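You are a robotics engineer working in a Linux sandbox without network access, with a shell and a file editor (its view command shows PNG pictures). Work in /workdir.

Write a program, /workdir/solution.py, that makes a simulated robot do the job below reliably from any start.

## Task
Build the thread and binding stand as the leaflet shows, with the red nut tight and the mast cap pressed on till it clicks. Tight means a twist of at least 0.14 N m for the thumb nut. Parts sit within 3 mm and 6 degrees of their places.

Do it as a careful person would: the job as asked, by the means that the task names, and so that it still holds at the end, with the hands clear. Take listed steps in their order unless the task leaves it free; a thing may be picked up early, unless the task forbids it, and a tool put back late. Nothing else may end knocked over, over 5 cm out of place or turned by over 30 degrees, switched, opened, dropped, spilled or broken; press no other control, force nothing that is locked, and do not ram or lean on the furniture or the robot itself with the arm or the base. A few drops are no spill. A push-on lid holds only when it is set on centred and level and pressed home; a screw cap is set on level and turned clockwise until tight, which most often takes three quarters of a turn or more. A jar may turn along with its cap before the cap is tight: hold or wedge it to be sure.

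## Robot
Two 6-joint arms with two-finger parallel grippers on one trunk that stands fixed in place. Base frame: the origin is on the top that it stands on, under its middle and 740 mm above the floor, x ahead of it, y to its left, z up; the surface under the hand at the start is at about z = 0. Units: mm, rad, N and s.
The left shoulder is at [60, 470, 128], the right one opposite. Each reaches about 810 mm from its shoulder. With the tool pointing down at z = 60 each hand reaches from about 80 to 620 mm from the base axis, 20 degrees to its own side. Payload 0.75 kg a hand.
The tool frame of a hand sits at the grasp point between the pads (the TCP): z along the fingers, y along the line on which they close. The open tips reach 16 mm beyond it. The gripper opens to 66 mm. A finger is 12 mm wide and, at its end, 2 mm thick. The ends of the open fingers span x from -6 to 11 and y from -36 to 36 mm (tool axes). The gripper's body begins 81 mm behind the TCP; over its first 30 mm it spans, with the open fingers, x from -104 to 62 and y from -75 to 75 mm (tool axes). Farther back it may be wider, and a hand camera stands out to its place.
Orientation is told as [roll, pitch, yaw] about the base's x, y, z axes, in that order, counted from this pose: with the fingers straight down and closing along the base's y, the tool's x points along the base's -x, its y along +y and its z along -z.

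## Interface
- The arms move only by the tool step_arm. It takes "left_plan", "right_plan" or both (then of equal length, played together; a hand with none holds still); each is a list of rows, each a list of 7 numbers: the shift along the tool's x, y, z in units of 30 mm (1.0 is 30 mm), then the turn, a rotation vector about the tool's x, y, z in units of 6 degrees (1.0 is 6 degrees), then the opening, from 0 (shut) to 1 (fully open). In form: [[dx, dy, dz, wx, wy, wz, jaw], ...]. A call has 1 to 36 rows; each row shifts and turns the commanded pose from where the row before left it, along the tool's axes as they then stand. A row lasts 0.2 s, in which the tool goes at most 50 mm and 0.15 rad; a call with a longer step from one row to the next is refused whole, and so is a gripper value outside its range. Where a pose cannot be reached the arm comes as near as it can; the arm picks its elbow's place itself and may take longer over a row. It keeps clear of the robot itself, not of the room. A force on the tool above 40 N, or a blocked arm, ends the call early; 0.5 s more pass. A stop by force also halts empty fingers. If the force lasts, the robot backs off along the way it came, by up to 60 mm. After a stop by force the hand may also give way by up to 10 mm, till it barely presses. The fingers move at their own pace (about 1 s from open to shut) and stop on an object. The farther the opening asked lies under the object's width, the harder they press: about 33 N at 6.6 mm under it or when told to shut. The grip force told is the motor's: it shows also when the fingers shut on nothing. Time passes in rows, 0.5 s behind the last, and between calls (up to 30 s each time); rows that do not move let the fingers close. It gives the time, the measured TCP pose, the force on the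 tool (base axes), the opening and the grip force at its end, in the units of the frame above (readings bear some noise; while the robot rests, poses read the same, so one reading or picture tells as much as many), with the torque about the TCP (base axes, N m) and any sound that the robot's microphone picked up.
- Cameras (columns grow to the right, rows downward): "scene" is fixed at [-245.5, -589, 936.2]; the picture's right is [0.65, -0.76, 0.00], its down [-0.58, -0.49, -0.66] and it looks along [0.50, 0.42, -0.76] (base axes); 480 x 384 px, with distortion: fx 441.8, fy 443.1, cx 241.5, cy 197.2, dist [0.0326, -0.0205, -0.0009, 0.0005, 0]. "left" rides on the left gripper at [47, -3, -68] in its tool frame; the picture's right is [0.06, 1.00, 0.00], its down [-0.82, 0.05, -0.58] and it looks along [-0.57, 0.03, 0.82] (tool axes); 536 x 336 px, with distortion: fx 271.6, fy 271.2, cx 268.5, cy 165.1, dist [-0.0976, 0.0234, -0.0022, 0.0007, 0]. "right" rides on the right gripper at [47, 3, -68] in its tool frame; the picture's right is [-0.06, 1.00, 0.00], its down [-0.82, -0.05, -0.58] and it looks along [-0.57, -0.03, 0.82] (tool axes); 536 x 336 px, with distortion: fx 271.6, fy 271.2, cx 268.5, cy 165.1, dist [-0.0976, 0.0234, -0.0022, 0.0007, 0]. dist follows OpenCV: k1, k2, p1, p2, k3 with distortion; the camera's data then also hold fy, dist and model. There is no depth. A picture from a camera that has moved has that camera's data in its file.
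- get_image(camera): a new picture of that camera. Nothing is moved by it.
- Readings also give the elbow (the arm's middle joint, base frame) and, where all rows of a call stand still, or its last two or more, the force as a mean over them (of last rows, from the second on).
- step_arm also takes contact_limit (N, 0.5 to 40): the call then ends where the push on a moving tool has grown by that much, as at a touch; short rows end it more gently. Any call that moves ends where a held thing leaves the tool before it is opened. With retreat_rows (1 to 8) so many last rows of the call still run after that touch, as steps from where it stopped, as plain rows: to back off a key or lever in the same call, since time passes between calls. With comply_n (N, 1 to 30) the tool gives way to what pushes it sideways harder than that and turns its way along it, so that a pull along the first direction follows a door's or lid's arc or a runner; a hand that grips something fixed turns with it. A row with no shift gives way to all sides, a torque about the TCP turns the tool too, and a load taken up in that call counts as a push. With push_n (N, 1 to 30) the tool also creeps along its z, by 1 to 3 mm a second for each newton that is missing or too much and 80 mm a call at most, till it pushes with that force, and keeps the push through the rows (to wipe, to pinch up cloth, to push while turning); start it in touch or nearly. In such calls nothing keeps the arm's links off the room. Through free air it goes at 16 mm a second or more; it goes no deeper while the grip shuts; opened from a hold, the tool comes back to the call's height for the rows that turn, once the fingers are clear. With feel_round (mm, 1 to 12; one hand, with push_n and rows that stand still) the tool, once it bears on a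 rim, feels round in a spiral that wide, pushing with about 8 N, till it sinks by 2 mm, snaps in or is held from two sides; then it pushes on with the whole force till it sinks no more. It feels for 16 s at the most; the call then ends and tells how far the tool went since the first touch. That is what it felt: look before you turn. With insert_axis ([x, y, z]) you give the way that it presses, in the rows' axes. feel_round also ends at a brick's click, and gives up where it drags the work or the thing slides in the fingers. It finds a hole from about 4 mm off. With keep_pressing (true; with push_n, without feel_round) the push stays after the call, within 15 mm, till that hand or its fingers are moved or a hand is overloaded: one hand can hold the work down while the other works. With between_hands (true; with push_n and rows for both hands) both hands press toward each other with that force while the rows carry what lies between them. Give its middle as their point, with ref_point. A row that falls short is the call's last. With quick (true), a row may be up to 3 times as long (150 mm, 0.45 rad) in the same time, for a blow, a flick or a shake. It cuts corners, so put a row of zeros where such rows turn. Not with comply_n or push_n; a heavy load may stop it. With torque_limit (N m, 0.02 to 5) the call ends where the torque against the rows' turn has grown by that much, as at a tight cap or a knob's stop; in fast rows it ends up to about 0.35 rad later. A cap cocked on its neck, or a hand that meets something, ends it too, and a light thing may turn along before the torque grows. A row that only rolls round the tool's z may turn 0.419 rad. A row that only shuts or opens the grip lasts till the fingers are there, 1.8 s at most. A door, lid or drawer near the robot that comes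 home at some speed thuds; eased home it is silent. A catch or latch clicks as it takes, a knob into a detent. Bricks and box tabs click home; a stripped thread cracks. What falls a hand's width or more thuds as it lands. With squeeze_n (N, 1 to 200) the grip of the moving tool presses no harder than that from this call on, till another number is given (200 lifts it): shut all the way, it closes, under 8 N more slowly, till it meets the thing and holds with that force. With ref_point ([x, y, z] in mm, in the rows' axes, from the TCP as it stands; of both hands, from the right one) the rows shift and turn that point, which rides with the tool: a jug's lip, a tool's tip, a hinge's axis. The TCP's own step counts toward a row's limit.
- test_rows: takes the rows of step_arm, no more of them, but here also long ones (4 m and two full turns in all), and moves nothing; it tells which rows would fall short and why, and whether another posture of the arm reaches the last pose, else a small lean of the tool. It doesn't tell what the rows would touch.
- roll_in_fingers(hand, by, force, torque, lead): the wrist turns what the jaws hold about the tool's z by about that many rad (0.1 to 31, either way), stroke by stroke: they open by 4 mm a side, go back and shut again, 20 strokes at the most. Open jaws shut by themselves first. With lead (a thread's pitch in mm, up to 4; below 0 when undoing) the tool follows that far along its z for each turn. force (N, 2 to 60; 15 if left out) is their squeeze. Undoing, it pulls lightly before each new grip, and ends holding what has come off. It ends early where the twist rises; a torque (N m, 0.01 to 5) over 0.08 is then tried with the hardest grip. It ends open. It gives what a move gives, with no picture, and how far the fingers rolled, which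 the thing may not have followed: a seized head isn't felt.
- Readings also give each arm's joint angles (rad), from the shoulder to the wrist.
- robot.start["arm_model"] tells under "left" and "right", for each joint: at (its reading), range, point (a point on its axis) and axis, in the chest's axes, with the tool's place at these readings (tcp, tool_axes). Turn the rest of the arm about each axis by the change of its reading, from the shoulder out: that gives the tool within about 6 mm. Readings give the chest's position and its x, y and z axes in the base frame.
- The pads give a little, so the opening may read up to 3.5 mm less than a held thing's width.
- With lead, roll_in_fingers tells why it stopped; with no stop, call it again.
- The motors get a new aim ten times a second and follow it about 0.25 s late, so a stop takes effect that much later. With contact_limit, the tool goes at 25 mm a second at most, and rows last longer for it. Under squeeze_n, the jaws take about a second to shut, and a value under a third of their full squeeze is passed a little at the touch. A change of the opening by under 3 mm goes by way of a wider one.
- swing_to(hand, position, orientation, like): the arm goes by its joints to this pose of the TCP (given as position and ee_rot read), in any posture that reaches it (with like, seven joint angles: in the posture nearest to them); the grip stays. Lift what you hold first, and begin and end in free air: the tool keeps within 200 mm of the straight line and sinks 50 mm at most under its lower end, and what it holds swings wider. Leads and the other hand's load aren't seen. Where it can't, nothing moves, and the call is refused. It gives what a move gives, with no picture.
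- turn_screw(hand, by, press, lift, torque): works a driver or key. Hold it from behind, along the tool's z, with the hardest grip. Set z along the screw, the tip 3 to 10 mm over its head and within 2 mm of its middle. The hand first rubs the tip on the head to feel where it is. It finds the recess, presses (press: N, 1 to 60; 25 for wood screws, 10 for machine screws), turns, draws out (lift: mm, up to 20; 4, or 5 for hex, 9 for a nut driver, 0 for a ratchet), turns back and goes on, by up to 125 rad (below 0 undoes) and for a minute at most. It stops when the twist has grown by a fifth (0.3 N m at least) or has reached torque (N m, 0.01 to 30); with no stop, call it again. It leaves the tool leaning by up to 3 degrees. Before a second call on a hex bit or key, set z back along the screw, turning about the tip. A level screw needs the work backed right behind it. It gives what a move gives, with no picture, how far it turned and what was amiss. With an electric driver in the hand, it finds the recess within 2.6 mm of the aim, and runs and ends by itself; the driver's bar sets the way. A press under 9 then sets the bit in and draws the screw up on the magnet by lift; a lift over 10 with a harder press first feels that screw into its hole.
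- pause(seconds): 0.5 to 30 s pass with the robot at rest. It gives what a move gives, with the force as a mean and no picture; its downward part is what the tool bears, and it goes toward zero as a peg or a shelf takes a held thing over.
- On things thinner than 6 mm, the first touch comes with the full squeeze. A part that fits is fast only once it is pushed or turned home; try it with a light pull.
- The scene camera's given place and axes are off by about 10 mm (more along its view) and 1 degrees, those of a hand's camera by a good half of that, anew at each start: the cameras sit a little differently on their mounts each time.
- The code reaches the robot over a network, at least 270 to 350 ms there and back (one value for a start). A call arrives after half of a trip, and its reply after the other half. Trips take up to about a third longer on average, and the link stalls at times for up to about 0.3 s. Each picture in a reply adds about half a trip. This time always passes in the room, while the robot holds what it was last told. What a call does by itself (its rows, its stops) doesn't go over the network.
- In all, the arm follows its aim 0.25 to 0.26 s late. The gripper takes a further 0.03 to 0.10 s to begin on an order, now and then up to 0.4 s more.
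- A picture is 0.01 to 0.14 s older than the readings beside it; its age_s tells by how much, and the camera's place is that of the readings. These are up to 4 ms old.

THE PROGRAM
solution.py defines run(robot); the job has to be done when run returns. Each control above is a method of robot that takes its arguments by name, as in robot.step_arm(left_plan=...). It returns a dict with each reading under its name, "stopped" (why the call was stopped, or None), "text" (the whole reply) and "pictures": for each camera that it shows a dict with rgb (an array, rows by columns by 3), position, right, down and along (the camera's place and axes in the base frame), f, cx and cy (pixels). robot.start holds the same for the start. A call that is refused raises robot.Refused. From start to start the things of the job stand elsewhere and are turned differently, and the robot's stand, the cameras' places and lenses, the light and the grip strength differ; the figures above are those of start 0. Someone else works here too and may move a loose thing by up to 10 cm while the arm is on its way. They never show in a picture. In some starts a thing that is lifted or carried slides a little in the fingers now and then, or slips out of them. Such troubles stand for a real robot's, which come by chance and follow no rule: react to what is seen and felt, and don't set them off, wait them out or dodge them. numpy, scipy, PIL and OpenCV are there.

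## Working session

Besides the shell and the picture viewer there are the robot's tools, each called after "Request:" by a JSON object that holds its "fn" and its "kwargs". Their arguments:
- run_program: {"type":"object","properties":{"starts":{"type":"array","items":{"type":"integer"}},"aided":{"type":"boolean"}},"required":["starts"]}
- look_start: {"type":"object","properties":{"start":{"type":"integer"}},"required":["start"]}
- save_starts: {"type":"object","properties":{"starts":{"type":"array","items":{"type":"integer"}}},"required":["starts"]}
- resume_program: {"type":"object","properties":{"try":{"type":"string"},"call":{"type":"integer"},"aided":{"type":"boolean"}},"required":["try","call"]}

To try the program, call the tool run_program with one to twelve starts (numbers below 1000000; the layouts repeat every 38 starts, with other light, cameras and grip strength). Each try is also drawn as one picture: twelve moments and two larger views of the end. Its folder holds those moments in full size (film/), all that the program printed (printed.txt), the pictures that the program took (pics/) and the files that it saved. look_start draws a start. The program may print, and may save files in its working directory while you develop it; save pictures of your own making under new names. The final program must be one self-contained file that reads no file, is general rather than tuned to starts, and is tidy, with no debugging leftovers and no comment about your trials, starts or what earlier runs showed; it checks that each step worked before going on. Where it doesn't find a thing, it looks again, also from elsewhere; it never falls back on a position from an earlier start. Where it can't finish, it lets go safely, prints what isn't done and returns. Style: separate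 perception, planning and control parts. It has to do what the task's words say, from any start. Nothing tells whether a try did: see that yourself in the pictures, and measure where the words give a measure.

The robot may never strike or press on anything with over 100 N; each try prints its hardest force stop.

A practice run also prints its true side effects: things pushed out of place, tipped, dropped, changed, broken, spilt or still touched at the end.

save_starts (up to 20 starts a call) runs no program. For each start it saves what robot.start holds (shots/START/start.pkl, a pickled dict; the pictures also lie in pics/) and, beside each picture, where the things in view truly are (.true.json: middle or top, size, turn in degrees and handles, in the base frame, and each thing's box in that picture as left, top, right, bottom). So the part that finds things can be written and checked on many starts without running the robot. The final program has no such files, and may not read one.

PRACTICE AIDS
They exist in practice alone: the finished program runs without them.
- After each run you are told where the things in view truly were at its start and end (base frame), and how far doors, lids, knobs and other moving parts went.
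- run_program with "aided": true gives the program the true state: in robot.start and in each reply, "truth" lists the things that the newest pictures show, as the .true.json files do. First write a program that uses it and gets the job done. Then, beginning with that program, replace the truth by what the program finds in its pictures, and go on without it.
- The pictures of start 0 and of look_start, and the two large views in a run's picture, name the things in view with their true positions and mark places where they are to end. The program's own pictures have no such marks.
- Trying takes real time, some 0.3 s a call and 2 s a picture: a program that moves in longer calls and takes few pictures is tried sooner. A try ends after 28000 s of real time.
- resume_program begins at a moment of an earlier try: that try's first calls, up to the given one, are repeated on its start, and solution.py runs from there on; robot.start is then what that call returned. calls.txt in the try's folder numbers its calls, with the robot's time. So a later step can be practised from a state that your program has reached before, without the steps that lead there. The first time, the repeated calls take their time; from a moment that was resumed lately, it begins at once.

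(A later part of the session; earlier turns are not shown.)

View /workdir/v/a.png

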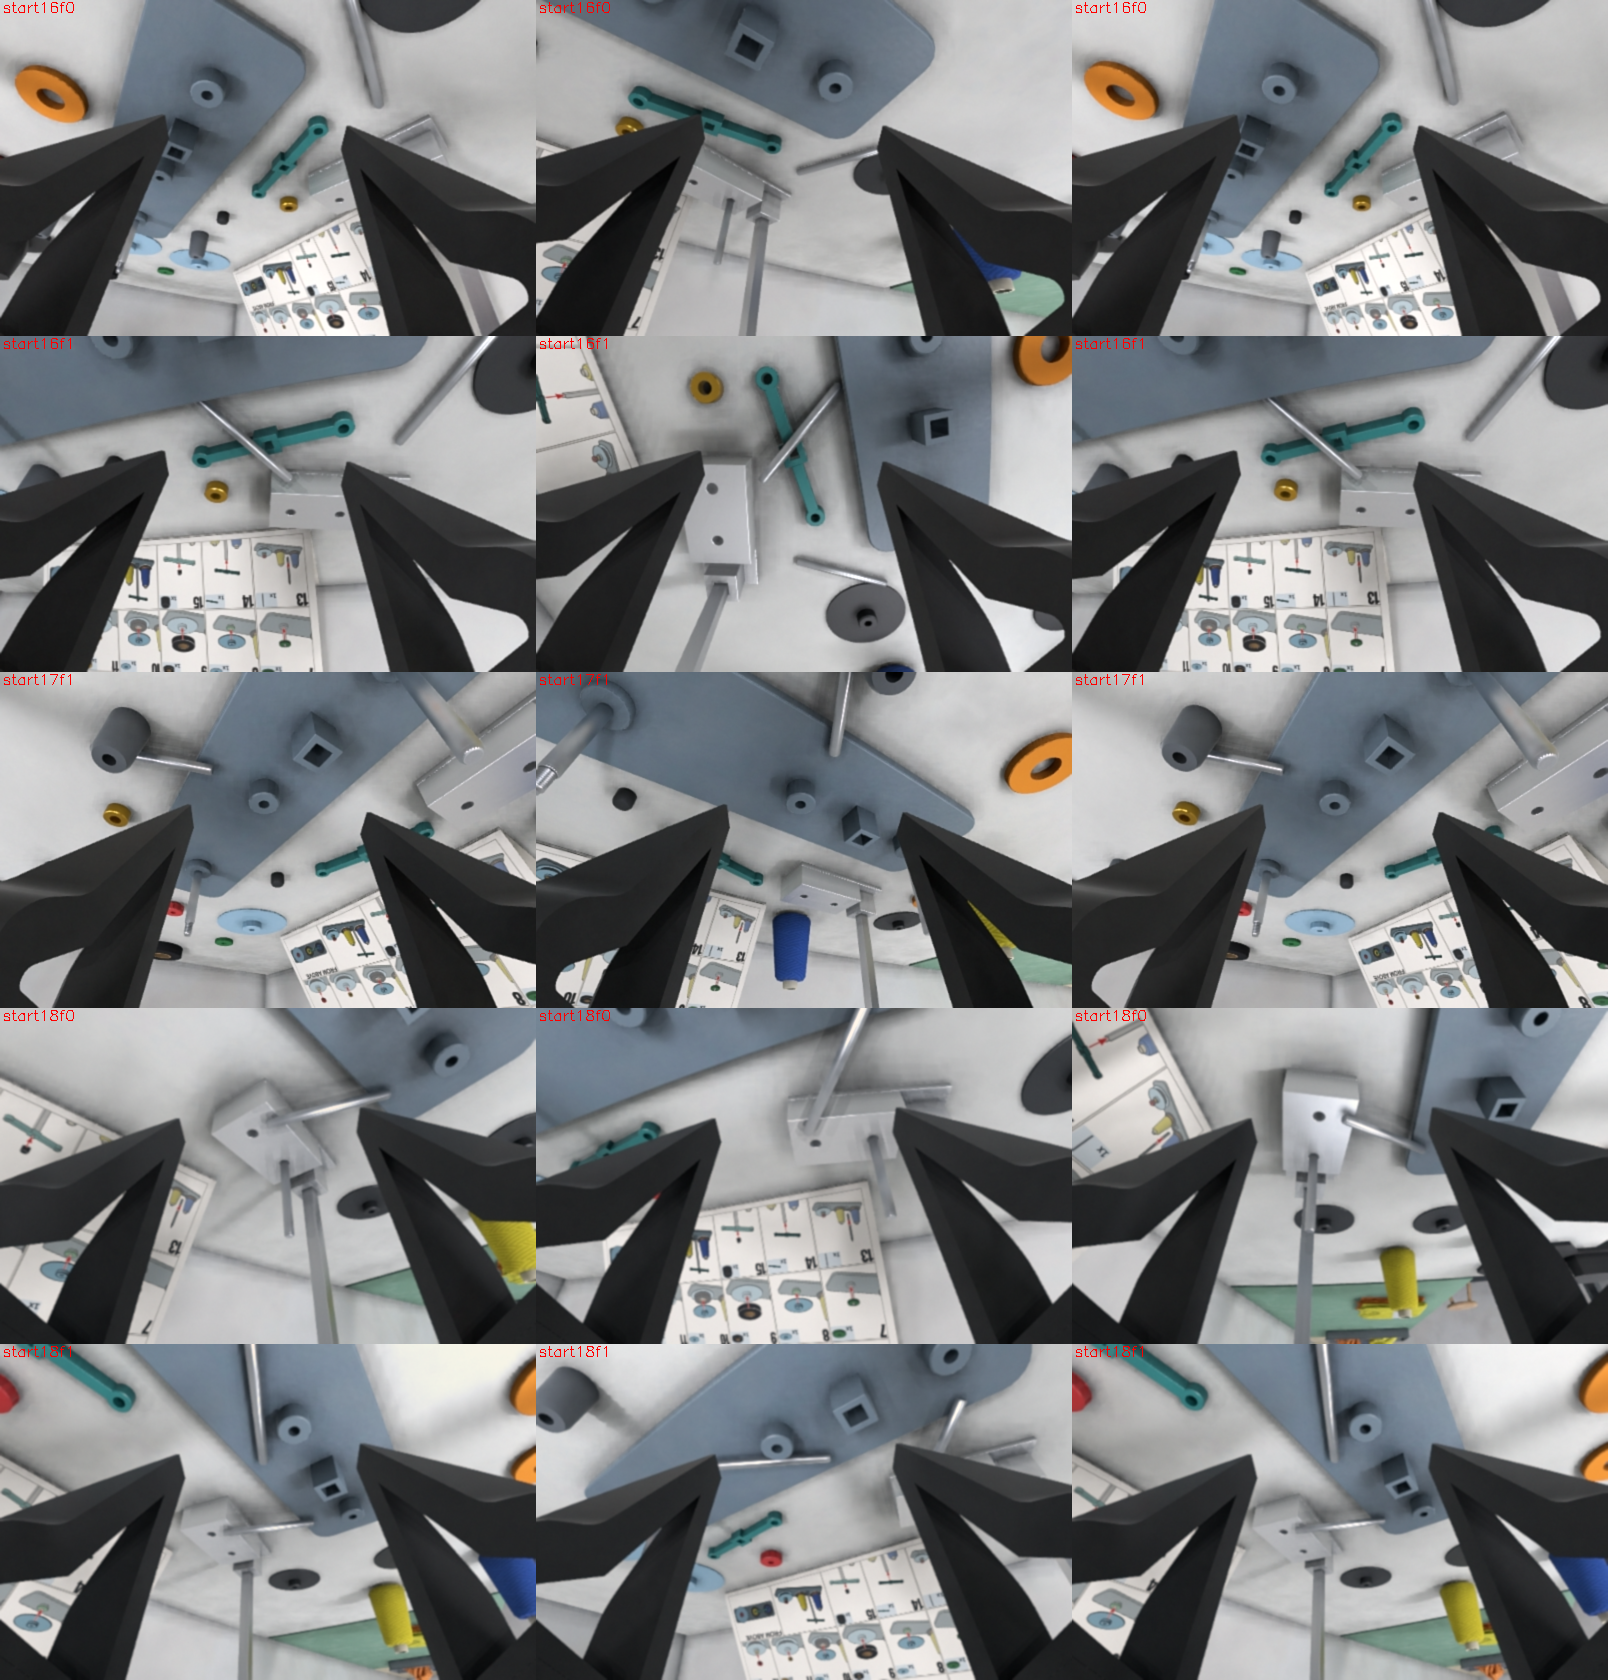

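```bash
cd /workdir && wc -l src/*.py && cat src/39_fallen.py && cat dev/f2.py dev/fl.py
```

```text
   164 src/10_basics.py
   285 src/20_shapes.py
   223 src/30_camera.py
   172 src/35_world.py
   384 src/38_scene.py
    79 src/39_fallen.py
   107 src/50_space.py
   157 src/55_grips.py
    43 src/58_views.py
   230 src/70_control.py
    62 src/80_survey.py
   368 src/85_skills.py
   121 src/90_job.py
  2395 total


# ======================================================================================
# Perception 4: a part that has fallen, and may lie in any pose and on top of other things
# ======================================================================================

def turned_over(kind):
    """Turns a part end for end about its middle."""
    return pose(2 * SHAPES[kind].centre, about(0, np.pi))


def stray_merit(picture, kind, solids):
    """Per pixel: 1 where it may show a stray part of this kind, -1 where it does not, 0 where it cannot tell."""
    shape, image = SHAPES[kind], np.clip(picture.image, 0, 255).astype(np.uint8)
    window = 2 * int(min(1.6 * np.median(shape.high - shape.low), 110)) + 9
    marks = colour_mask(picture, kind) & (cv2.absdiff(image, cv2.medianBlur(image, window)).max(axis=2) > 14)
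    merit = np.where(marks, 1.0, -1.0) * ((picture.blocked | picture.arm_silhouette()) == 0)
    for solid, frame in solids:
        area = grown(picture.silhouette(solid.hulls, frame), 2) > 0
        if area.any() and solid is not SHAPES["deck"]:
            merit[area] = np.maximum(merit[area], 0) * (marks[area].mean() < 0.15)
    return cv2.GaussianBlur(merit, (0, 0), 1.2)


def likely_poses(world, pictures, kind, spot, solids):
    """A few distinct poses near a spot in which the part covers the most merit: a random search that narrows."""
    shape, random = SHAPES[kind], np.random.default_rng(0)
    merit_of = {picture: stray_merit(picture, kind, solids) for picture in pictures}
    points = random.uniform(shape.low, shape.high, (400, 3))
    points = points[shape.distance(points) == 0][:36] - shape.centre
    span = np.arange(-260, 261, 5.0)
    grid = np.stack(np.meshgrid(spot[0] + span, spot[1] + span, np.arange(4, 95, 8.0)), axis=-1).reshape(-1, 3)
    grid = grid[(grid[:, 0] < world.walls[0] - 15) & (grid[:, 1] > world.walls[1] + 15)]
    seeds = grid[np.argsort(-votes(pictures, merit_of, np.zeros((1, 3)), pose(grid)))[:800]]
    tilts = random.integers(0, 2, 8000) * np.pi / 2 + random.normal(0, 0.15, 8000)
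    frames = pose(np.repeat(seeds, 10, axis=0), about(2, random.uniform(0, 2 * np.pi, 8000)) @ about(1, tilts))
    for scale in np.geomspace(0.3, 0.02, 10):
        sunk = np.minimum(frames[:, 2, :3] @ points.T + frames[:, 2, 3:], 0).min(axis=1)
        merit = votes(pictures, merit_of, points, frames) + 0.05 * sunk
        order = np.argsort(-merit)
        leaders, pool = [], order
        while len(pool) and len(leaders) < 5:
            near = norm(frames[pool, :3, 3] - frames[pool[0], :3, 3]) < 10 + 0.6 * shape.radius
            leaders.append(pool[near][:8])
            pool = pool[~near]
        best = [frames[group[0]] @ pose(-shape.centre) for group in leaders if merit[group[0]] > 0.3]
        parents = frames[np.concatenate(leaders)]
        shifts = random.normal(0, scale, (30 * len(parents), 3)) * (10 + 0.5 * (shape.high - shape.centre))
        turns = Rotation.from_rotvec(random.normal(0, scale * 25 / min(shape.radius, 60), shifts.shape)).as_matrix()
        frames = np.vstack([parents, np.repeat(parents, 30, axis=0) @ pose(shifts, turns)])
    return best


def polish(pictures, shape, frame, solids):
    """Fits a pose to the edges in all pictures in turn; returns how well they bear it out, and the pose."""
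    for reaches, shift in (((7, 4), 3.0), ((4, 3), 2.0), ((3, 2), 1.0), ((2, 1.5), 0.5)):
        fits = []
        for picture in pictures:
            carry = twist_at(-frame[:3, :3] @ shape.centre)
            spread = carry @ np.diag(np.square([shift] * 3 + [shift / min(shape.radius, 40)] * 3)) @ carry.T
            fit = Fit(picture, shape, frame, spread, solids)
            if fit.refine(reaches):
                frame = fit.frame
                fits.append(fit)
    return sum(fit.match * fit.share for fit in fits) / (0.7 + sum(fit.share for fit in fits)), frame


def find_fallen(world, pictures, kind, spot):
    """Adds the part to the world if pictures from several sides show it near a spot; returns it or None."""
    solids = [(thing.shape, thing.pose) for thing in world.solid_things()] + world.fixtures
    options = []
    for guess in likely_poses(world, pictures, kind, spot, solids):
        for frame in (guess, guess @ turned_over(kind)):
            match, frame = polish(pictures, SHAPES[kind], frame, solids)
            options.append((match + 0.03 * frame[2, 2], frame))
    match, frame = max(options, key=lambda option: option[0], default=(0, None))
    world.options = options
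    if match > 0.3:
        return world.add(kind, None, frame, [1.5, 1.5, 1.5, 0.04, 0.04, 0.1 if kind in TURN_MATTERS else 1e-5])
exec(open('/workdir/dev/fl.py').read())
ims=[]
for run,ck in list(cases(sys.argv[1].split(',')))[int(sys.argv[2]):int(sys.argv[3])]:
    job=restore(run,ck); w=job.world; kind=job.kind; t0=time.time()
    known=[t for t in w.all(kind,'table') if t.evidence>1.2]
    pics=job.pics[:2] if norm(job.pics[0].eye-job.pics[-1].eye)<20 else job.pics
    near=[t for t in w.all(kind,'table') if t.part.start>max([0]+[u.part.start for u in w.things if u.kind=='stud'])]
    w.things=[t for t in w.things if t not in near]
    t=find_fallen(w,pics,kind,job.at)
    print(run,ck,kind,[(round(n.evidence,1),n.position) for n in near],'->',t and (to_world(t.pose,t.shape.centre),round(tilt_of(t.pose)*57)),np.array([o[0] for o in w.options]),round(time.time()-t0,1))
    best=max(w.options,key=lambda o:o[0])[1] if w.options else None
    solids=[(x.shape,x.pose) for x in w.solid_things() if x is not t]+w.fixtures
    for p in pics[:2]:
        fits=[(Fit(p,SHAPES[kind],best,np.eye(6)),t is not None,'')] if best is not None else []
        im=overlay(p,fits,2); m=np.uint8(127+127*stray_merit(p,kind,solids))
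        c=np.clip(p.project(to_world(best,SHAPES[kind].centre) if best is not None else job.at*(1,1,0)),(100,84),(436,252)).astype(int)
        im=im[2*c[1]-168:2*c[1]+168,2*c[0]-200:2*c[0]+200].copy(); cv2.putText(im,run[4:]+ck,(2,12),0,.5,(0,0,255)); ims.append(im)
        if len(sys.argv)>4: ims.append(cv2.cvtColor(cv2.resize(m,(400,336)),cv2.COLOR_GRAY2BGR))
sheet(ims,4)
exec(open('/workdir/dev/lib.py').read()); exec(open('/workdir/dev/wrap.py').read()); note=lambda *a:None
def cases(kinds=None,runs='023_*'):
    for d in sorted(glob.glob('/workdir/runs/'+runs)):
        for l in open(d+'/trace.txt'):
            w=l.split()
            if len(w)>2 and w[1]=='CHECKPOINT' and w[2][0]=='f' and (kinds is None or STEPS[int(w[2][1:])].kind in kinds): yield d.split('/')[-1],w[2]
def sheet(ims,cols,path='/workdir/v/a.png'):
    ims=list(ims)+[ims[0]*0]*(-len(ims)%cols); cv2.imwrite(path,np.vstack([np.hstack(ims[i:i+cols]) for i in range(0,len(ims),cols)]))
```

```bash
cd /workdir && cat src/10_basics.py src/20_shapes.py src/30_camera.py
```

```text
import math
from collections import namedtuple
from contextlib import suppress
from copy import copy
from functools import lru_cache, reduce

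import cv2
import numpy as np
from scipy.sparse.csgraph import dijkstra
from scipy.spatial.distance import cdist
from scipy.spatial.transform import Rotation

# ======================================================================================
# Geometry and kinematics (mm and rad; poses are 4 x 4 matrices in the base frame)
# ======================================================================================

UP = np.array([0.0, 0.0, 1.0])
TOOL_DOWN = np.diag([-1.0, 1.0, -1.0])


def turn(vector):
    return cv2.Rodrigues(np.asarray(vector, float))[0]


def turn_vector(rotation):
    return Rotation.from_matrix(rotation).as_rotvec()


def about(axis, angle):
    """Rotation matrices about a coordinate axis (0, 1 or 2) for any array of angles."""
    angle = np.asarray(angle, float)
    i, j = (axis + 1) % 3, (axis + 2) % 3
    out = np.zeros(angle.shape + (3, 3))
    out[..., axis, axis] = 1
    out[..., i, i] = out[..., j, j] = np.cos(angle)
    out[..., j, i] = np.sin(angle)
    out[..., i, j] = -out[..., j, i]
    return out


def pose(position=(0, 0, 0), rotation=np.eye(3)):
    position = np.asarray(position, float)
    out = np.zeros(np.broadcast_shapes(position.shape[:-1], rotation.shape[:-2]) + (4, 4))
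    out[..., :3, :3], out[..., :3, 3], out[..., 3, 3] = rotation, position, 1
    return out


def inverse(frame):
    return np.linalg.inv(frame)


def shifted(frame, shift):
    out = frame.copy()
    out[..., :3, 3] += shift
    return out


def to_world(frame, points):
    return np.asarray(points, float) @ frame[:3, :3].T + frame[:3, 3]


def to_local(frame, points):
    return (points - frame[:3, 3]) @ frame[:3, :3]


def skew(v):
    return np.array([[0, -v[2], v[1]], [v[2], 0, -v[0]], [-v[1], v[0], 0]])


def norm(vectors):
    return np.linalg.norm(vectors, axis=-1)


def wrap(angle, period=2 * np.pi):
    return (angle + period / 2) % period - period / 2


def yaw_of(frame):
    return math.atan2(frame[1, 0] - frame[0, 1], frame[0, 0] + frame[1, 1])


def tilt_of(frame):
    return math.acos(np.clip(frame[2, 2], -1, 1))


def tool_rotation(heading, lean=0.0):
    """Fingers down and closing across the heading; a positive lean points them forward."""
    return about(2, heading) @ about(1, -np.asarray(lean)) @ TOOL_DOWN


def blend(start, end, steps):
    """Poses along the straight line from start (left out) to end."""
    share = np.arange(1, steps + 1)[:, None] / steps
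    vector = turn_vector(start[:3, :3].T @ end[:3, :3])
    return pose(start[:3, 3] + share * (end[:3, 3] - start[:3, 3]),
                start[:3, :3] @ Rotation.from_rotvec(share * vector).as_matrix())


def gap_between(start, end):
    """Distance and angle between two poses."""
    return norm(end[:3, 3] - start[:3, 3]), norm(turn_vector(start[:3, :3].T @ end[:3, :3]))


UPPER_ARM = np.array([59.55, 0.0, 300.0])
FOREARM = 300.0
HAND = 199.75
JOINT_LOW = np.array([-3.0, -1.75, 0.33, -2.9, 0.22, -2.95])
JOINT_HIGH = np.array([3.0, 1.17, 3.0, 2.9, 2.12, 2.95])
JOINT_AXES = (2, 1, 1, 2, 1, 2)


def link_frames(shoulder, joints):
    """Poses of the six links and of the TCP, for one posture or many."""
    joints = np.asarray(joints, float)
    offsets = (shoulder, (0, 0, 0), UPPER_ARM, (0, 0, FOREARM), (0, 0, 0), (0, 0, 0))
    frames = [np.eye(4)]
    for i, axis in enumerate(JOINT_AXES):
        frames.append(frames[-1] @ pose(offsets[i], about(axis, joints[..., i])))
    frames.append(frames[-1] @ pose((0, 0, HAND)))
    return np.stack(frames[1:], axis=-3)


def forward(shoulder, joints):
    return link_frames(shoulder, joints)[..., 6, :, :]


def solve_joints(shoulder, tool):
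    """Elbow-up joint angles for one tool pose or many; NaN where the arm is too short."""
    wrist = tool[..., :3, 3] - HAND * tool[..., :3, 2] - shoulder
    waist = np.arctan2(wrist[..., 1], wrist[..., 0])
    upper, crank = norm(UPPER_ARM), math.atan2(UPPER_ARM[0], UPPER_ARM[2])
    cosine = (norm(wrist) ** 2 - upper ** 2 - FOREARM ** 2) / (2 * upper * FOREARM)
    bend = np.arccos(np.where(np.abs(cosine) <= 1, cosine, np.nan))
    lift = (np.arctan2(norm(wrist[..., :2]), wrist[..., 2]) - crank
            - np.arctan2(FOREARM * np.sin(bend), upper + FOREARM * np.cos(bend)))
    rest = np.swapaxes(about(2, waist) @ about(1, lift + bend + crank), -1, -2) @ tool[..., :3, :3]
    return np.stack([waist, lift, bend + crank, np.arctan2(rest[..., 1, 2], rest[..., 0, 2]),
                     np.arccos(np.clip(rest[..., 2, 2], -1, 1)),
                     np.arctan2(rest[..., 2, 1], -rest[..., 2, 0])], axis=-1)


def joint_room(joints):
    """How far postures stay inside the joint ranges; below zero outside or out of reach."""
    return np.nan_to_num(np.minimum(joints - JOINT_LOW, JOINT_HIGH - joints), nan=-1).min(axis=-1)


def joint_twists(frames):
    """Twist (shift of the origin, turn) of everything behind each joint, per rad: 6 x 6."""
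    axes = np.array([frames[i, :3, axis] for i, axis in enumerate(JOINT_AXES)])
    return np.hstack([np.cross(frames[:6, :3, 3], axes), axes]).T


LINK_WEIGHTS = ((1, 7.85, (42, 0, 214)), (2, 3.14, (0, 0, 105)), (3, 4.02, (0, 0, -50)),
                (4, 1.18, (0, 0, 45)), (5, 6.38, (-12, 0, 85)))


def joint_loads(frames, push=0.0):
    """Torque on each joint, in N m, from the arm's weight and from the hand pushing down with so many N."""
    twists = joint_twists(frames)
    torques = np.zeros(6)
    for link, weight, centre in (*LINK_WEIGHTS, (6, -push, (0, 0, 20))):
        rise = twists[2] + np.cross(twists[3:].T, to_world(frames[link], centre))[:, 2]
        torques[:link + 1] -= 1e-3 * weight * rise[:link + 1]
    return torques


# ======================================================================================
# Shapes of the parts (origin: middle of the underside, z up)
# ======================================================================================

RIM, FLANK, LINE = range(3)


class Shape:
    """Edges that a camera can see, and the solid rounds and boxes that hide things."""

    def __init__(self):
        self.edges, self.styles, self.rounds, self.boxes = [], [], [], []

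    def edge(self, style, start, end, arc=(0, 2 * np.pi), faint=False):
        """start and end are (x, y, z, radius); a faint edge shows only in silhouette."""
        self.edges.append([*start, *end])
        self.styles.append([style, *arc, faint])
        return self

    def rim(self, z, radius, x=0, y=0, **options):
        return self.edge(RIM, (x, y, z, radius), (x, y, z, radius), **options)

    def line(self, start, end, faint=False):
        return self.edge(LINE, (*start, 0), (*end, 0), faint=faint)

    def lathe(self, *profile, x=0, y=0, sharp=(), plain=()):
        """A turned body from (z, radius) points; sharp rims always show, plain ones never."""
        for i, (z, radius) in enumerate(profile):
            if i not in plain:
                self.rim(z, radius, x, y, faint=i not in sharp)
        for (z0, r0), (z1, r1) in zip(profile, profile[1:]):
            self.rounds.append([x, y, z0, r0, z1, r1])
            self.edge(FLANK, (x, y, z0, r0), (x, y, z1, r1))
        return self

    def puck(self, height, radius, bevel):
        return self.lathe((0, radius - bevel), (bevel, radius), (height - bevel, radius),
                          (height, radius - bevel))

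    def frame(self, z, half_x, half_y, x=0, y=0):
        corners = [(x + i * half_x, y + j * half_y, z) for i, j in ((-1, -1), (1, -1), (1, 1), (-1, 1))]
        for start, end in zip(corners, corners[1:] + corners[:1]):
            self.line(start, end)
        return self

    def box(self, z0, z1, half_x, half_y, x=0, y=0, foot=True):
        self.boxes.append([x - half_x, y - half_y, z0, x + half_x, y + half_y, z1])
        for z in (z1, z0)[:1 + foot]:
            self.frame(z, half_x, half_y, x, y)
        for i in (-half_x, half_x):
            for j in (-half_y, half_y):
                self.line((x + i, y + j, z0), (x + i, y + j, z1))
        return self

    def join(self, other, x, y, z):
        self.edges += list(other.edges + (x, y, z, 0) * 2)
        self.styles += list(other.styles)
        self.rounds += list(other.rounds + (x, y, z, 0, z, 0))
        self.boxes += list(other.boxes + (x, y, z) * 2)
        return self

    def done(self):
        self.edges, self.styles = np.array(self.edges, float), np.array(self.styles, float)
        self.rounds = np.array(self.rounds, float).reshape(-1, 6)
        self.boxes = np.array(self.boxes, float).reshape(-1, 6)
        angles = np.linspace(0, 2 * np.pi, 24, endpoint=False)
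        ring = np.c_[np.cos(angles), np.sin(angles), 0 * angles]
        self.hulls = [np.vstack([ring * r0 + (x, y, z0), ring * r1 + (x, y, z1)])
                      for x, y, z0, r0, z1, r1 in self.rounds]
        self.hulls += [np.array([(x, y, z) for x in box[0::3] for y in box[1::3] for z in box[2::3]])
                       for box in self.boxes]
        points = np.vstack(self.hulls + [self.edges[:, :3], self.edges[:, 4:7]])
        self.low, self.high = points.min(axis=0), points.max(axis=0)
        self.centre = (self.low + self.high) / 2
        self.radius = norm(points - self.centre).max()
        return self

    def hides(self, points, eye, margin=0.12, span=(0.0, 1.0)):
        """Which points have a solid, shrunk by the margin, on their way to the eye."""
        way = eye - points
        way = np.where(np.abs(way) < 1e-9, 1e-9, way)
        x, y, z0, r0, z1, r1 = self.rounds.T[:, :, None]
        ends = np.stack([z0 + margin - points[:, 2], z1 - margin - points[:, 2]]) / way[:, 2]
        first, last = np.maximum(ends.min(axis=0), span[0]), np.minimum(ends.max(axis=0), span[1])
        slope = (r1 - r0) / (z1 - z0)
        dx, dy, radius = points[:, 0] - x, points[:, 1] - y, r0 - margin + slope * (points[:, 2] - z0)
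        a = way[:, 0] ** 2 + way[:, 1] ** 2 - (slope * way[:, 2]) ** 2
        b = dx * way[:, 0] + dy * way[:, 1] - radius * slope * way[:, 2]
        c = dx ** 2 + dy ** 2 - radius ** 2
        nearest = np.clip(-b / np.where(np.abs(a) < 1e-9, 1e-9, a), first, last)
        depth = np.minimum.reduce([a * t * t + 2 * b * t + c for t in (first, last, nearest)])
        ends = np.stack([self.boxes[:, None, :3] + margin - points,
                         self.boxes[:, None, 3:] - margin - points]) / way
        return (((depth < 0) & (first < last)).any(axis=0)
                | (np.maximum(ends.min(axis=0).max(axis=2), span[0])
                   < np.minimum(ends.max(axis=0).min(axis=2), span[1])).any(axis=0))

    def distance(self, points):
        """How far each point lies outside the solids."""
        x, y, z0, r0, z1, r1 = self.rounds.T[:, :, None]
        level = np.clip(points[:, 2], z0, z1)
        outside = np.hypot(points[:, 0] - x, points[:, 1] - y) - r0 - (r1 - r0) * (level - z0) / (z1 - z0)
        beyond = points - np.clip(points, self.boxes[:, None, :3], self.boxes[:, None, 3:])
        return np.vstack([np.hypot(np.maximum(outside, 0), points[:, 2] - level), norm(beyond)]).min(axis=0)

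    def outline(self, eye, pitch):
        """Edge points seen from the eye, about pitch rad apart, and their directions."""
        samples = [np.zeros((0, 3))]
        for i, (edge, (style, first, last, _)) in enumerate(zip(self.edges, self.styles)):
            sight = eye - (edge[:3] + edge[4:7]) / 2
            distance = math.sqrt(sight @ sight)
            if style == RIM:
                count = int(np.clip(edge[3] * (last - first) / distance / pitch, 4, 120))
                angles = first + (np.arange(count) + 0.5) / count * (last - first)
                samples.append(np.c_[np.full(count, i), np.zeros(count), angles])
                continue
            along = edge[4:7] - edge[:3]
            length = math.sqrt(max(along @ along - (along @ sight / distance) ** 2, 0))
            count = int(min(length / distance / pitch, 80))
            angles = [0.0]
            if style == FLANK:
                sight = eye - edge[:3]
                cosine = (edge[3] + (edge[7] - edge[3]) / along[2] * sight[2]) / (norm(sight[:2]) + 1e-9)
                angles = [math.atan2(sight[1], sight[0]) + side * math.acos(cosine)
                          for side in (-1, 1) if abs(cosine) < 0.95]
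            for angle in angles if count > 1 else ():
                samples.append(np.c_[np.full(count - 1, i), np.arange(1, count) / count, np.full(count - 1, angle)])
        index, share, angle = np.vstack(samples).T
        edges, styles = self.edges[index.astype(int)], self.styles[index.astype(int)]

        def point(share, angle):
            middle = edges[:, :4] + share[:, None] * (edges[:, 4:] - edges[:, :4])
            return middle[:, :3] + middle[:, 3:] * np.c_[np.cos(angle), np.sin(angle), 0 * angle]

        points, on_rim = point(share, angle), styles[:, 0] == RIM
        directions = point(share + 1e-3 * ~on_rim, angle + 1e-3 * on_rim) - points
        shown = ~self.hides(points, eye) & ~((styles[:, 3] > 0) & self.hides(points, eye, span=(-1.0, 0.0)))
        return points[shown], directions[shown] / norm(directions[shown])[:, None]


OUTER_PIN_Y, MAST_Y, INNER_PIN_Y, STUD_Y = 144.7, 82.7, 20.7, -122.4
BASE_TOP, PIN_SOCKET_TOP, MAST_SOCKET_TOP, BOSS_TOP, SHAFT_TOP, STUD_TOP = 15.0, 32.8, 43.0, 24.0, 85.0, 97.0
MAST_SHOULDER, MAST_LENGTH, PIN_LENGTH, RACK_FLOOR = 226.0, 246.0, 100.0, 6.0
RACK_PIN_YS = (-48.0, -96.0)
LEAFLET_LEAN = 0.545
FITTINGS = (("socket", OUTER_PIN_Y), ("socket", INNER_PIN_Y), ("mast socket", MAST_Y), ("stud", STUD_Y))


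def deck_shape():
    """The base without its fittings."""
    shape, half_x, half_y = Shape(), 37.4, 177.2
    for z0, z1, radius in ((3.9, 14, 20.2), (14, BASE_TOP, 19.4)):
        shape.boxes += [[-half_x - radius, -half_y, z0, half_x + radius, half_y, z1],
                        [-half_x, -half_y - radius, z0, half_x, half_y + radius, z1]]
        shape.rounds += [[i * half_x, j * half_y, z0, radius, z1, radius] for i in (-1, 1) for j in (-1, 1)]
    for z, radius in ((3.9, 20.2), (14, 20.2), (BASE_TOP, 19.4)):
        for k, (i, j) in enumerate(((1, 1), (-1, 1), (-1, -1), (1, -1))):
            shape.rim(z, radius, i * half_x, j * half_y, arc=(k * np.pi / 2, (k + 1) * np.pi / 2), faint=True)
        for i in (-1, 1):
            shape.line((i * (half_x + radius), -half_y, z), (i * (half_x + radius), half_y, z), faint=True)
            shape.line((-half_x, i * (half_y + radius), z), (half_x, i * (half_y + radius), z), faint=True)
    return shape


def stud_shape():
    shape = Shape()
    for z0, z1, radius in ((BASE_TOP, BOSS_TOP, 14.8), (BOSS_TOP, SHAFT_TOP, 5), (SHAFT_TOP, STUD_TOP, 4)):
        shape.lathe((z0 - BASE_TOP, radius), (z1 - BASE_TOP, radius), plain=[0], sharp=[1])
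    return shape


def guide_shape():
    shape = Shape().box(0, 12, 9.8, 9.8).frame(12, 4.4, 4.4)
< truncated lines 340-397 >
...rray([4.0, 0.0, 15.5])        # middle of the fingertips' ends, in the tool frame


def finger_places(points, opening):
    """The points of both fingers at an opening."""
    return [(np.asarray(points, float) + (0, opening / 2, 0)) * (1, side, 1) for side in (-1, 1)]


def jaws_shape(opening):
    shape = Shape()
    for start, end in np.vstack(finger_places(FINGER_EDGES, opening)):
        shape.line(start + 0.1 * (end - start), end - 0.1 * (end - start))
    return shape.done()


# Slices of a finger (z, x from, x to, y from, y to, balls) and balls (x, y, z, radius), in tool axes
FINGER_SLICES = ((13.5, -1.5, 9.5, 0, 3, 3), (8, -3.5, 10.5, 0.7, 5, 3), (1, -6, 12, 1.4, 8, 3),
                 (-9, -10, 13.5, 2.4, 12.5, 3), (-21, -14, 16, 3.6, 17.5, 3), (-36, -20, 19, 5, 24, 3),
                 (-54, -28, 26, 6, 38, 2), (-72, -28, 26, 6, 42, 2))
HAND_BALLS = np.array([(x, y, -98, 18) for x in (-14, 14) for y in (-36, -12, 12, 36)]
                      + [(0, 0, -130, 36), (0, 0, -165, 34), (0, 0, -200, 38), (48, 0, -80, 20),
                         (-48, 0, -112, 22), (-82, -7, -105, 23), (-82, 7, -105, 23)], float)
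ARM_BALLS = ([(1, 0, 0, z, 44) for z in range(60, 301, 60)] + [(2, 0, 0, z, 42) for z in range(0, 300, 50)])


def finger_balls(opening):
    balls = np.array([(x, (y0 + y1 + opening) / 2, z, (y1 - y0) / 2) for z, x0, x1, y0, y1, count in FINGER_SLICES
                      for x in np.linspace(x0 + (y1 - y0) / 2, x1 - (y1 - y0) / 2, count)])
    return np.vstack([balls, balls * (1, -1, 1, 1)])


def arm_balls(frames, tool_balls):
    """Centres (postures, balls, 3) and radii of the balls that stand for an arm."""
    links = np.array([ball[0] for ball in ARM_BALLS] + [6] * len(tool_balls))
    balls = np.vstack([np.array(ARM_BALLS, float)[:, 1:], tool_balls])
    frames = frames.reshape(-1, 7, 4, 4)[:, links]
    return np.einsum("knij,nj->kni", frames[..., :3, :3], balls[:, :3]) + frames[..., :3, 3], balls[:, 3]


class Balls:
    """An arm as something that hides things."""

    def __init__(self, centres, radii):
        self.centres, self.radii = centres, radii
        self.centre = centres.mean(axis=0)
        self.radius = (norm(centres - self.centre) + radii).max()

    def hides(self, points, eye, margin=0.0):
        way, offsets = points - eye, self.centres - eye
        lengths = (way * way).sum(axis=1)[:, None]
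        along = way @ offsets.T
        share = np.clip(along / lengths, 0, 1)
        return ((offsets ** 2).sum(axis=1) - 2 * share * along + share ** 2 * lengths < (self.radii - 3 * margin) ** 2).any(axis=1)


# ======================================================================================
# Perception 1: pictures, and fitting a shape's edges to them
# ======================================================================================

def grown(mask, pixels):
    return cv2.dilate(mask, cv2.getStructuringElement(cv2.MORPH_ELLIPSE, (2 * pixels + 1,) * 2))


class Picture:
    """A picture with its lens. `pose` is the camera's best known pose, `told` the robot's own figure."""

    def __init__(self, camera, data, opening=0.0, other_arm=None):
        self.camera, self.opening, self.other_arm, self.fits = camera, opening, other_arm, []
        self.focal = np.array([data["f"], data.get("fy", data["f"])])
        self.middle = np.array([data["cx"], data["cy"]])
        self.lens = np.array(data.get("dist", np.zeros(5)), float)
        axes = Rotation.from_matrix(np.array([data["right"], data["down"], data["along"]], float).T)
        self.told = self.pose = self.tool = pose(data["position"], axes.as_matrix())
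        image = cv2.GaussianBlur(np.asarray(data["rgb"], np.float32), (0, 0), 0.6)
        self.size = np.array(image.shape[1::-1])
        bright = image.reshape(-1, 3)[::7]
        bright = bright[bright.min(axis=1) >= np.percentile(bright.min(axis=1), 70)]
        self.image = image * (200 / np.maximum(np.median(bright, axis=0), 60))
        self.blocked = np.zeros(image.shape[:2], np.uint8)

    @property
    @lru_cache(maxsize=1)
    def shades(self):
        red, green, blue = np.log(self.image + 8).transpose(2, 0, 1)
        return np.stack([red - green, blue - green, np.log((self.image.mean(axis=2) + 8) / 208)], axis=-1)

    @property
    @lru_cache(maxsize=1)
    def structure(self):
        smooth = cv2.GaussianBlur(self.image, (0, 0), 0.9)
        across, down = (cv2.Sobel(smooth, -1, i, 1 - i) / 8 for i in (1, 0))
        return np.stack([(a * b).mean(axis=2) for a, b in ((across, across), (across, down), (down, down))], axis=-1)

    @property
    def eye(self):
        return self.pose[:3, 3]

    def pixels(self, local):
        depth = np.maximum(local[..., 2], 5)
        x, y = np.clip(local[..., 0] / depth, -1.6, 1.6), np.clip(local[..., 1] / depth, -1.2, 1.2)
        k1, k2, p1, p2, k3 = self.lens
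        r2 = x * x + y * y
        gain = 1 + r2 * (k1 + r2 * (k2 + r2 * k3))
        return self.middle + self.focal * np.stack([x * gain + 2 * p1 * x * y + p2 * (r2 + 2 * x * x),
                                                    y * gain + p1 * (r2 + 2 * y * y) + 2 * p2 * x * y], axis=-1)

    def project(self, points):
        return self.pixels(to_local(self.pose, points))

    def slopes(self, points):
        """Pixels, and their change per mm along the base axes: (n, 2) and (n, 2, 3)."""
        pixels = self.project(points)
        return pixels, np.stack([(self.project(points + 0.01 * axis) - pixels) * 100 for axis in np.eye(3)], axis=-1)

    def at_height(self, pixels, z):
        """Where the pixels' rays meet a level plane; NaN for rays that do not."""
        matrix = np.array([[self.focal[0], 0, self.middle[0]], [0, self.focal[1], self.middle[1]], [0, 0, 1]])
        flat = cv2.undistortPoints(np.array(pixels, float).reshape(-1, 1, 2), matrix, self.lens)[:, 0]
        rays = np.c_[flat, np.ones(len(flat))] @ self.pose[:3, :3].T
        reach = (z - self.eye[2]) / np.where(np.abs(rays[:, 2]) < 1e-6, np.nan, rays[:, 2])
        return self.eye + rays * np.where(reach > 0, reach, np.nan)[:, None]

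    def shows(self, points, masked=True, border=4):
        local = to_local(self.pose, points)
        pixels = self.pixels(local)
        inside = ((pixels >= border) & (pixels <= self.size - 1 - border)).all(axis=-1) & (local[..., 2] > 25)
        spots = np.rint(pixels * inside[..., None]).astype(int)
        return inside & (self.blocked[spots[..., 1], spots[..., 0]] * masked == 0)

    def spans_gap(self, points, directions):
        """Which edge points run across the gap between the fingers, where these cannot hide them."""
        local = to_local(self.tool, points)
        return ((np.abs(local[:, 1]) < self.opening / 2 + 1) & (local[:, 2] < PAD[2])
                & (np.abs(directions @ self.tool[:3, 1]) > 0.4))

    def silhouette(self, hulls, frame):
        mask = np.zeros_like(self.blocked)
        for hull in hulls:
            local = to_local(self.pose, to_world(frame, hull))
            if local[:, 2].max() > 10:
                corners = np.rint(self.pixels(local) * 8).astype(np.int32)
                cv2.fillConvexPoly(mask, cv2.convexHull(corners), 1, shift=3)
        return mask

    def block_fingers(self, tool, margin):
        self.tool = tool
        hulls = [hull for corners in FINGER_HULLS for hull in finger_places(corners, self.opening)]
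        shares = np.linspace(0, 1, 8)[:, None, None, None]
        hulls = [(hull[:, None] * shares + hull * (1 - shares)).reshape(-1, 3) for hull in hulls]
        self.blocked |= grown(self.silhouette(hulls, tool), margin)

    def arm_silhouette(self):
        mask = np.zeros_like(self.blocked)
        local = to_local(self.pose, self.other_arm.centres)
        for centre, pixel, radius in zip(local, self.pixels(local), self.other_arm.radii):
            if centre[2] > radius:
                cv2.circle(mask, np.rint(pixel).astype(int).tolist(), int(1.25 * (radius + 2) * self.focal[0] / centre[2]), 1, -1)
        return mask

    def edge_quality(self, pixels, normals, masked):
        """How well the picture has an edge across each normal; clutter counts as nothing."""
        spots = np.clip(np.rint(pixels).astype(int), 0, self.size - 1)
        xx, xy, yy = np.moveaxis(self.structure[spots[..., 1], spots[..., 0]], -1, 0)
        across = normals[..., 0] ** 2 * xx + 2 * normals[..., 0] * normals[..., 1] * xy + normals[..., 1] ** 2 * yy
        excess = np.sqrt(np.maximum(across, 0)) - 1.5 * np.sqrt(np.maximum(xx + yy - across, 0))
        return np.tanh(excess / 5) * (self.blocked[spots[..., 1], spots[..., 0]] * masked == 0)

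    def nearest_edges(self, pixels, normals, reach):
        """Offset along each normal to the best edge within reach, and its contrast per pixel."""
        steps = np.arange(-reach - 1, reach + 1.01, 0.5)
        profile = 0
        for side in (-0.8, 0, 0.8):
            spots = (pixels + side * normals[:, ::-1] * (1, -1))[:, None] + steps[:, None] * normals[:, None]
            profile = profile + cv2.remap(self.image, spots.astype(np.float32), None, cv2.INTER_CUBIC,
                                          borderMode=cv2.BORDER_REPLICATE) / 3
        slope, steps = norm(profile[:, 2:] - profile[:, :-2]) / math.sqrt(3), steps[1:-1]
        peaks = (slope[:, 1:-1] >= slope[:, :-2]) & (slope[:, 1:-1] > slope[:, 2:])
        merit = peaks * np.sqrt(slope[:, 1:-1]) * np.exp(-0.5 * (steps[1:-1] / (0.6 * reach)) ** 2)
        rows, best = np.arange(len(pixels)), merit.argmax(axis=1) + 1
        before, peak, after = (slope[rows, best + i] for i in (-1, 0, 1))
        offsets = steps[best] + 0.25 * (before - after) / np.minimum(before - 2 * peak + after, -1e-6)
        found = merit.max(axis=1) > 0
        return np.where(found, offsets, 0), np.where(found, peak, 0)


class Fit:
    """Fits a shape to a picture's edges. `spread` is the covariance of its pose relative to the camera
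    (shift of its origin, then turn, in base axes); `blockers` are (shape, pose) that may hide it."""

    def __init__(self, picture, shape, frame, spread, blockers=()):
        self.picture, self.shape, self.start, self.spread = picture, shape, frame, spread
        self.blockers = [(solid, where) for solid, where in blockers if self.may_hide(solid, where)]
        self.blockers.append((picture.other_arm, np.eye(4)))
        self.change = np.zeros(6)
        self.support, self.match, self.surprise = 0.0, 0.0, 0.0
        self.trace()

    @property
    def frame(self):
        return pose(self.start[:3, 3] + self.change[:3], turn(self.change[3:]) @ self.start[:3, :3])

    def may_hide(self, solid, where):
        sights = [to_world(frame, shape.centre) - self.picture.eye
                  for shape, frame in ((self.shape, self.start), (solid, where))]
        near, far = norm(sights[0]), norm(sights[1])
        apart = math.acos(np.clip(sights[0] @ sights[1] / near / far, -1, 1))
        return apart < 1.5 * (self.shape.radius / near + solid.radius / far) + 0.05

    def trace(self):
        """Works out which edge points should show."""
        picture, frame = self.picture, self.frame
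        eye = to_local(frame, picture.eye)
        local, directions = self.shape.outline(eye, min(2.5 / picture.focal[0], 0.2 * self.shape.radius / norm(eye)))
        points = to_world(frame, local)
        between = picture.spans_gap(points, directions @ frame[:3, :3].T)
        keep = picture.shows(points, ~between)
        for solid, where in self.blockers:
            keep[keep] = ~solid.hides(to_local(where, points[keep]), to_local(where, picture.eye), margin=-0.5)
        self.share = keep.sum() / max(len(keep), 1)
        self.local, self.directions, self.between = local[keep], directions[keep], between[keep]

    def linearise(self):
        """Pixels and normals of the edge points, and each pixel's change with the pose: (n, 2, 6)."""
        frame = self.frame
        points = to_world(frame, self.local)
        pixels, slopes = self.picture.slopes(points)
        tangents = np.einsum("nij,nj->ni", slopes, self.directions @ frame[:3, :3].T)
        normals = tangents[:, ::-1] * (-1, 1) / (norm(tangents)[:, None] + 1e-9)
        return pixels, normals, np.concatenate([slopes, np.cross((points - frame[:3, 3])[:, None], slopes)], axis=-1)

    def seek(self):
        """Moves the outline in its three least certain ways to where it meets the edges best."""
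        stride = max(1, len(self.local) // 120)
        pixels, normals, rates, masked = (values[::stride] for values in (*self.linearise(), ~self.between))
        variances, axes = np.linalg.eigh(self.spread)
        root = axes * np.sqrt(np.maximum(variances, 0))
        rows = np.einsum("ni,nij->nj", normals, rates)
        ways = root @ np.linalg.svd(rows @ root, full_matrices=False)[2][:3].T
        swings = np.percentile(np.abs(rows @ ways), 95, axis=0) + 1e-6
        reach = np.minimum(3.5 * swings, 50)
        if reach.max() < 2.5:
            return
        step = 1.3
        while np.prod(2 * (reach // step) + 1) > 12000:
            step *= 1.15
        grid = np.stack(np.meshgrid(*(np.arange(-count, count + 1) * step / swing
                                      for count, swing in zip(reach // step, swings))), axis=-1).reshape(-1, 3)
        grid = grid[norm(grid) < 3.7]
        moved = pixels + (grid @ (rates @ ways).reshape(-1, 3).T).reshape(len(grid), -1, 2)
        merit = self.picture.edge_quality(moved, normals, masked).mean(axis=1) - 0.012 * norm(grid) ** 2
        self.change = self.change + ways @ grid[merit.argmax()]
        self.trace()

    def refine(self, reaches=(3, 2, 1.5)):
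        """Gauss-Newton on the nearest edges. Leaves the measurement as `weight` and `pull`."""
        for reach in reaches:
            if len(self.local) < 10:
                return False
            pixels, normals, _ = self.linearise()
            offsets, contrast = self.picture.nearest_edges(pixels, normals, reach)
            targets = pixels + offsets[:, None] * normals
            trust = np.clip((contrast - 1.5) / 10, 0, 1) * 3 / reach ** 2
            for _ in range(3):
                pixels, _, rates = self.linearise()
                misses = ((targets - pixels) * normals).sum(axis=1)
                rows = np.einsum("ni,nij->nj", normals, rates)
                weights = trust / (1 + (misses / (0.35 * reach)) ** 2)
                self.weight = rows.T @ (rows * weights[:, None])
                self.pull = rows.T @ (weights * (misses + rows @ self.change))
                self.change = self.spread @ np.linalg.solve(np.eye(6) + self.weight @ self.spread, self.pull)
            if reach > 2:
                self.trace()
        self.support = float(np.mean((np.abs(misses) < 0.9) & (contrast > 2.5)))
        self.match = float(np.mean(np.exp(-(misses / 0.8) ** 2) * np.tanh(contrast / 5)))
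        self.surprise = float(self.change @ np.linalg.solve(self.spread + 1e-9 * np.eye(6), self.change))
        return True
```

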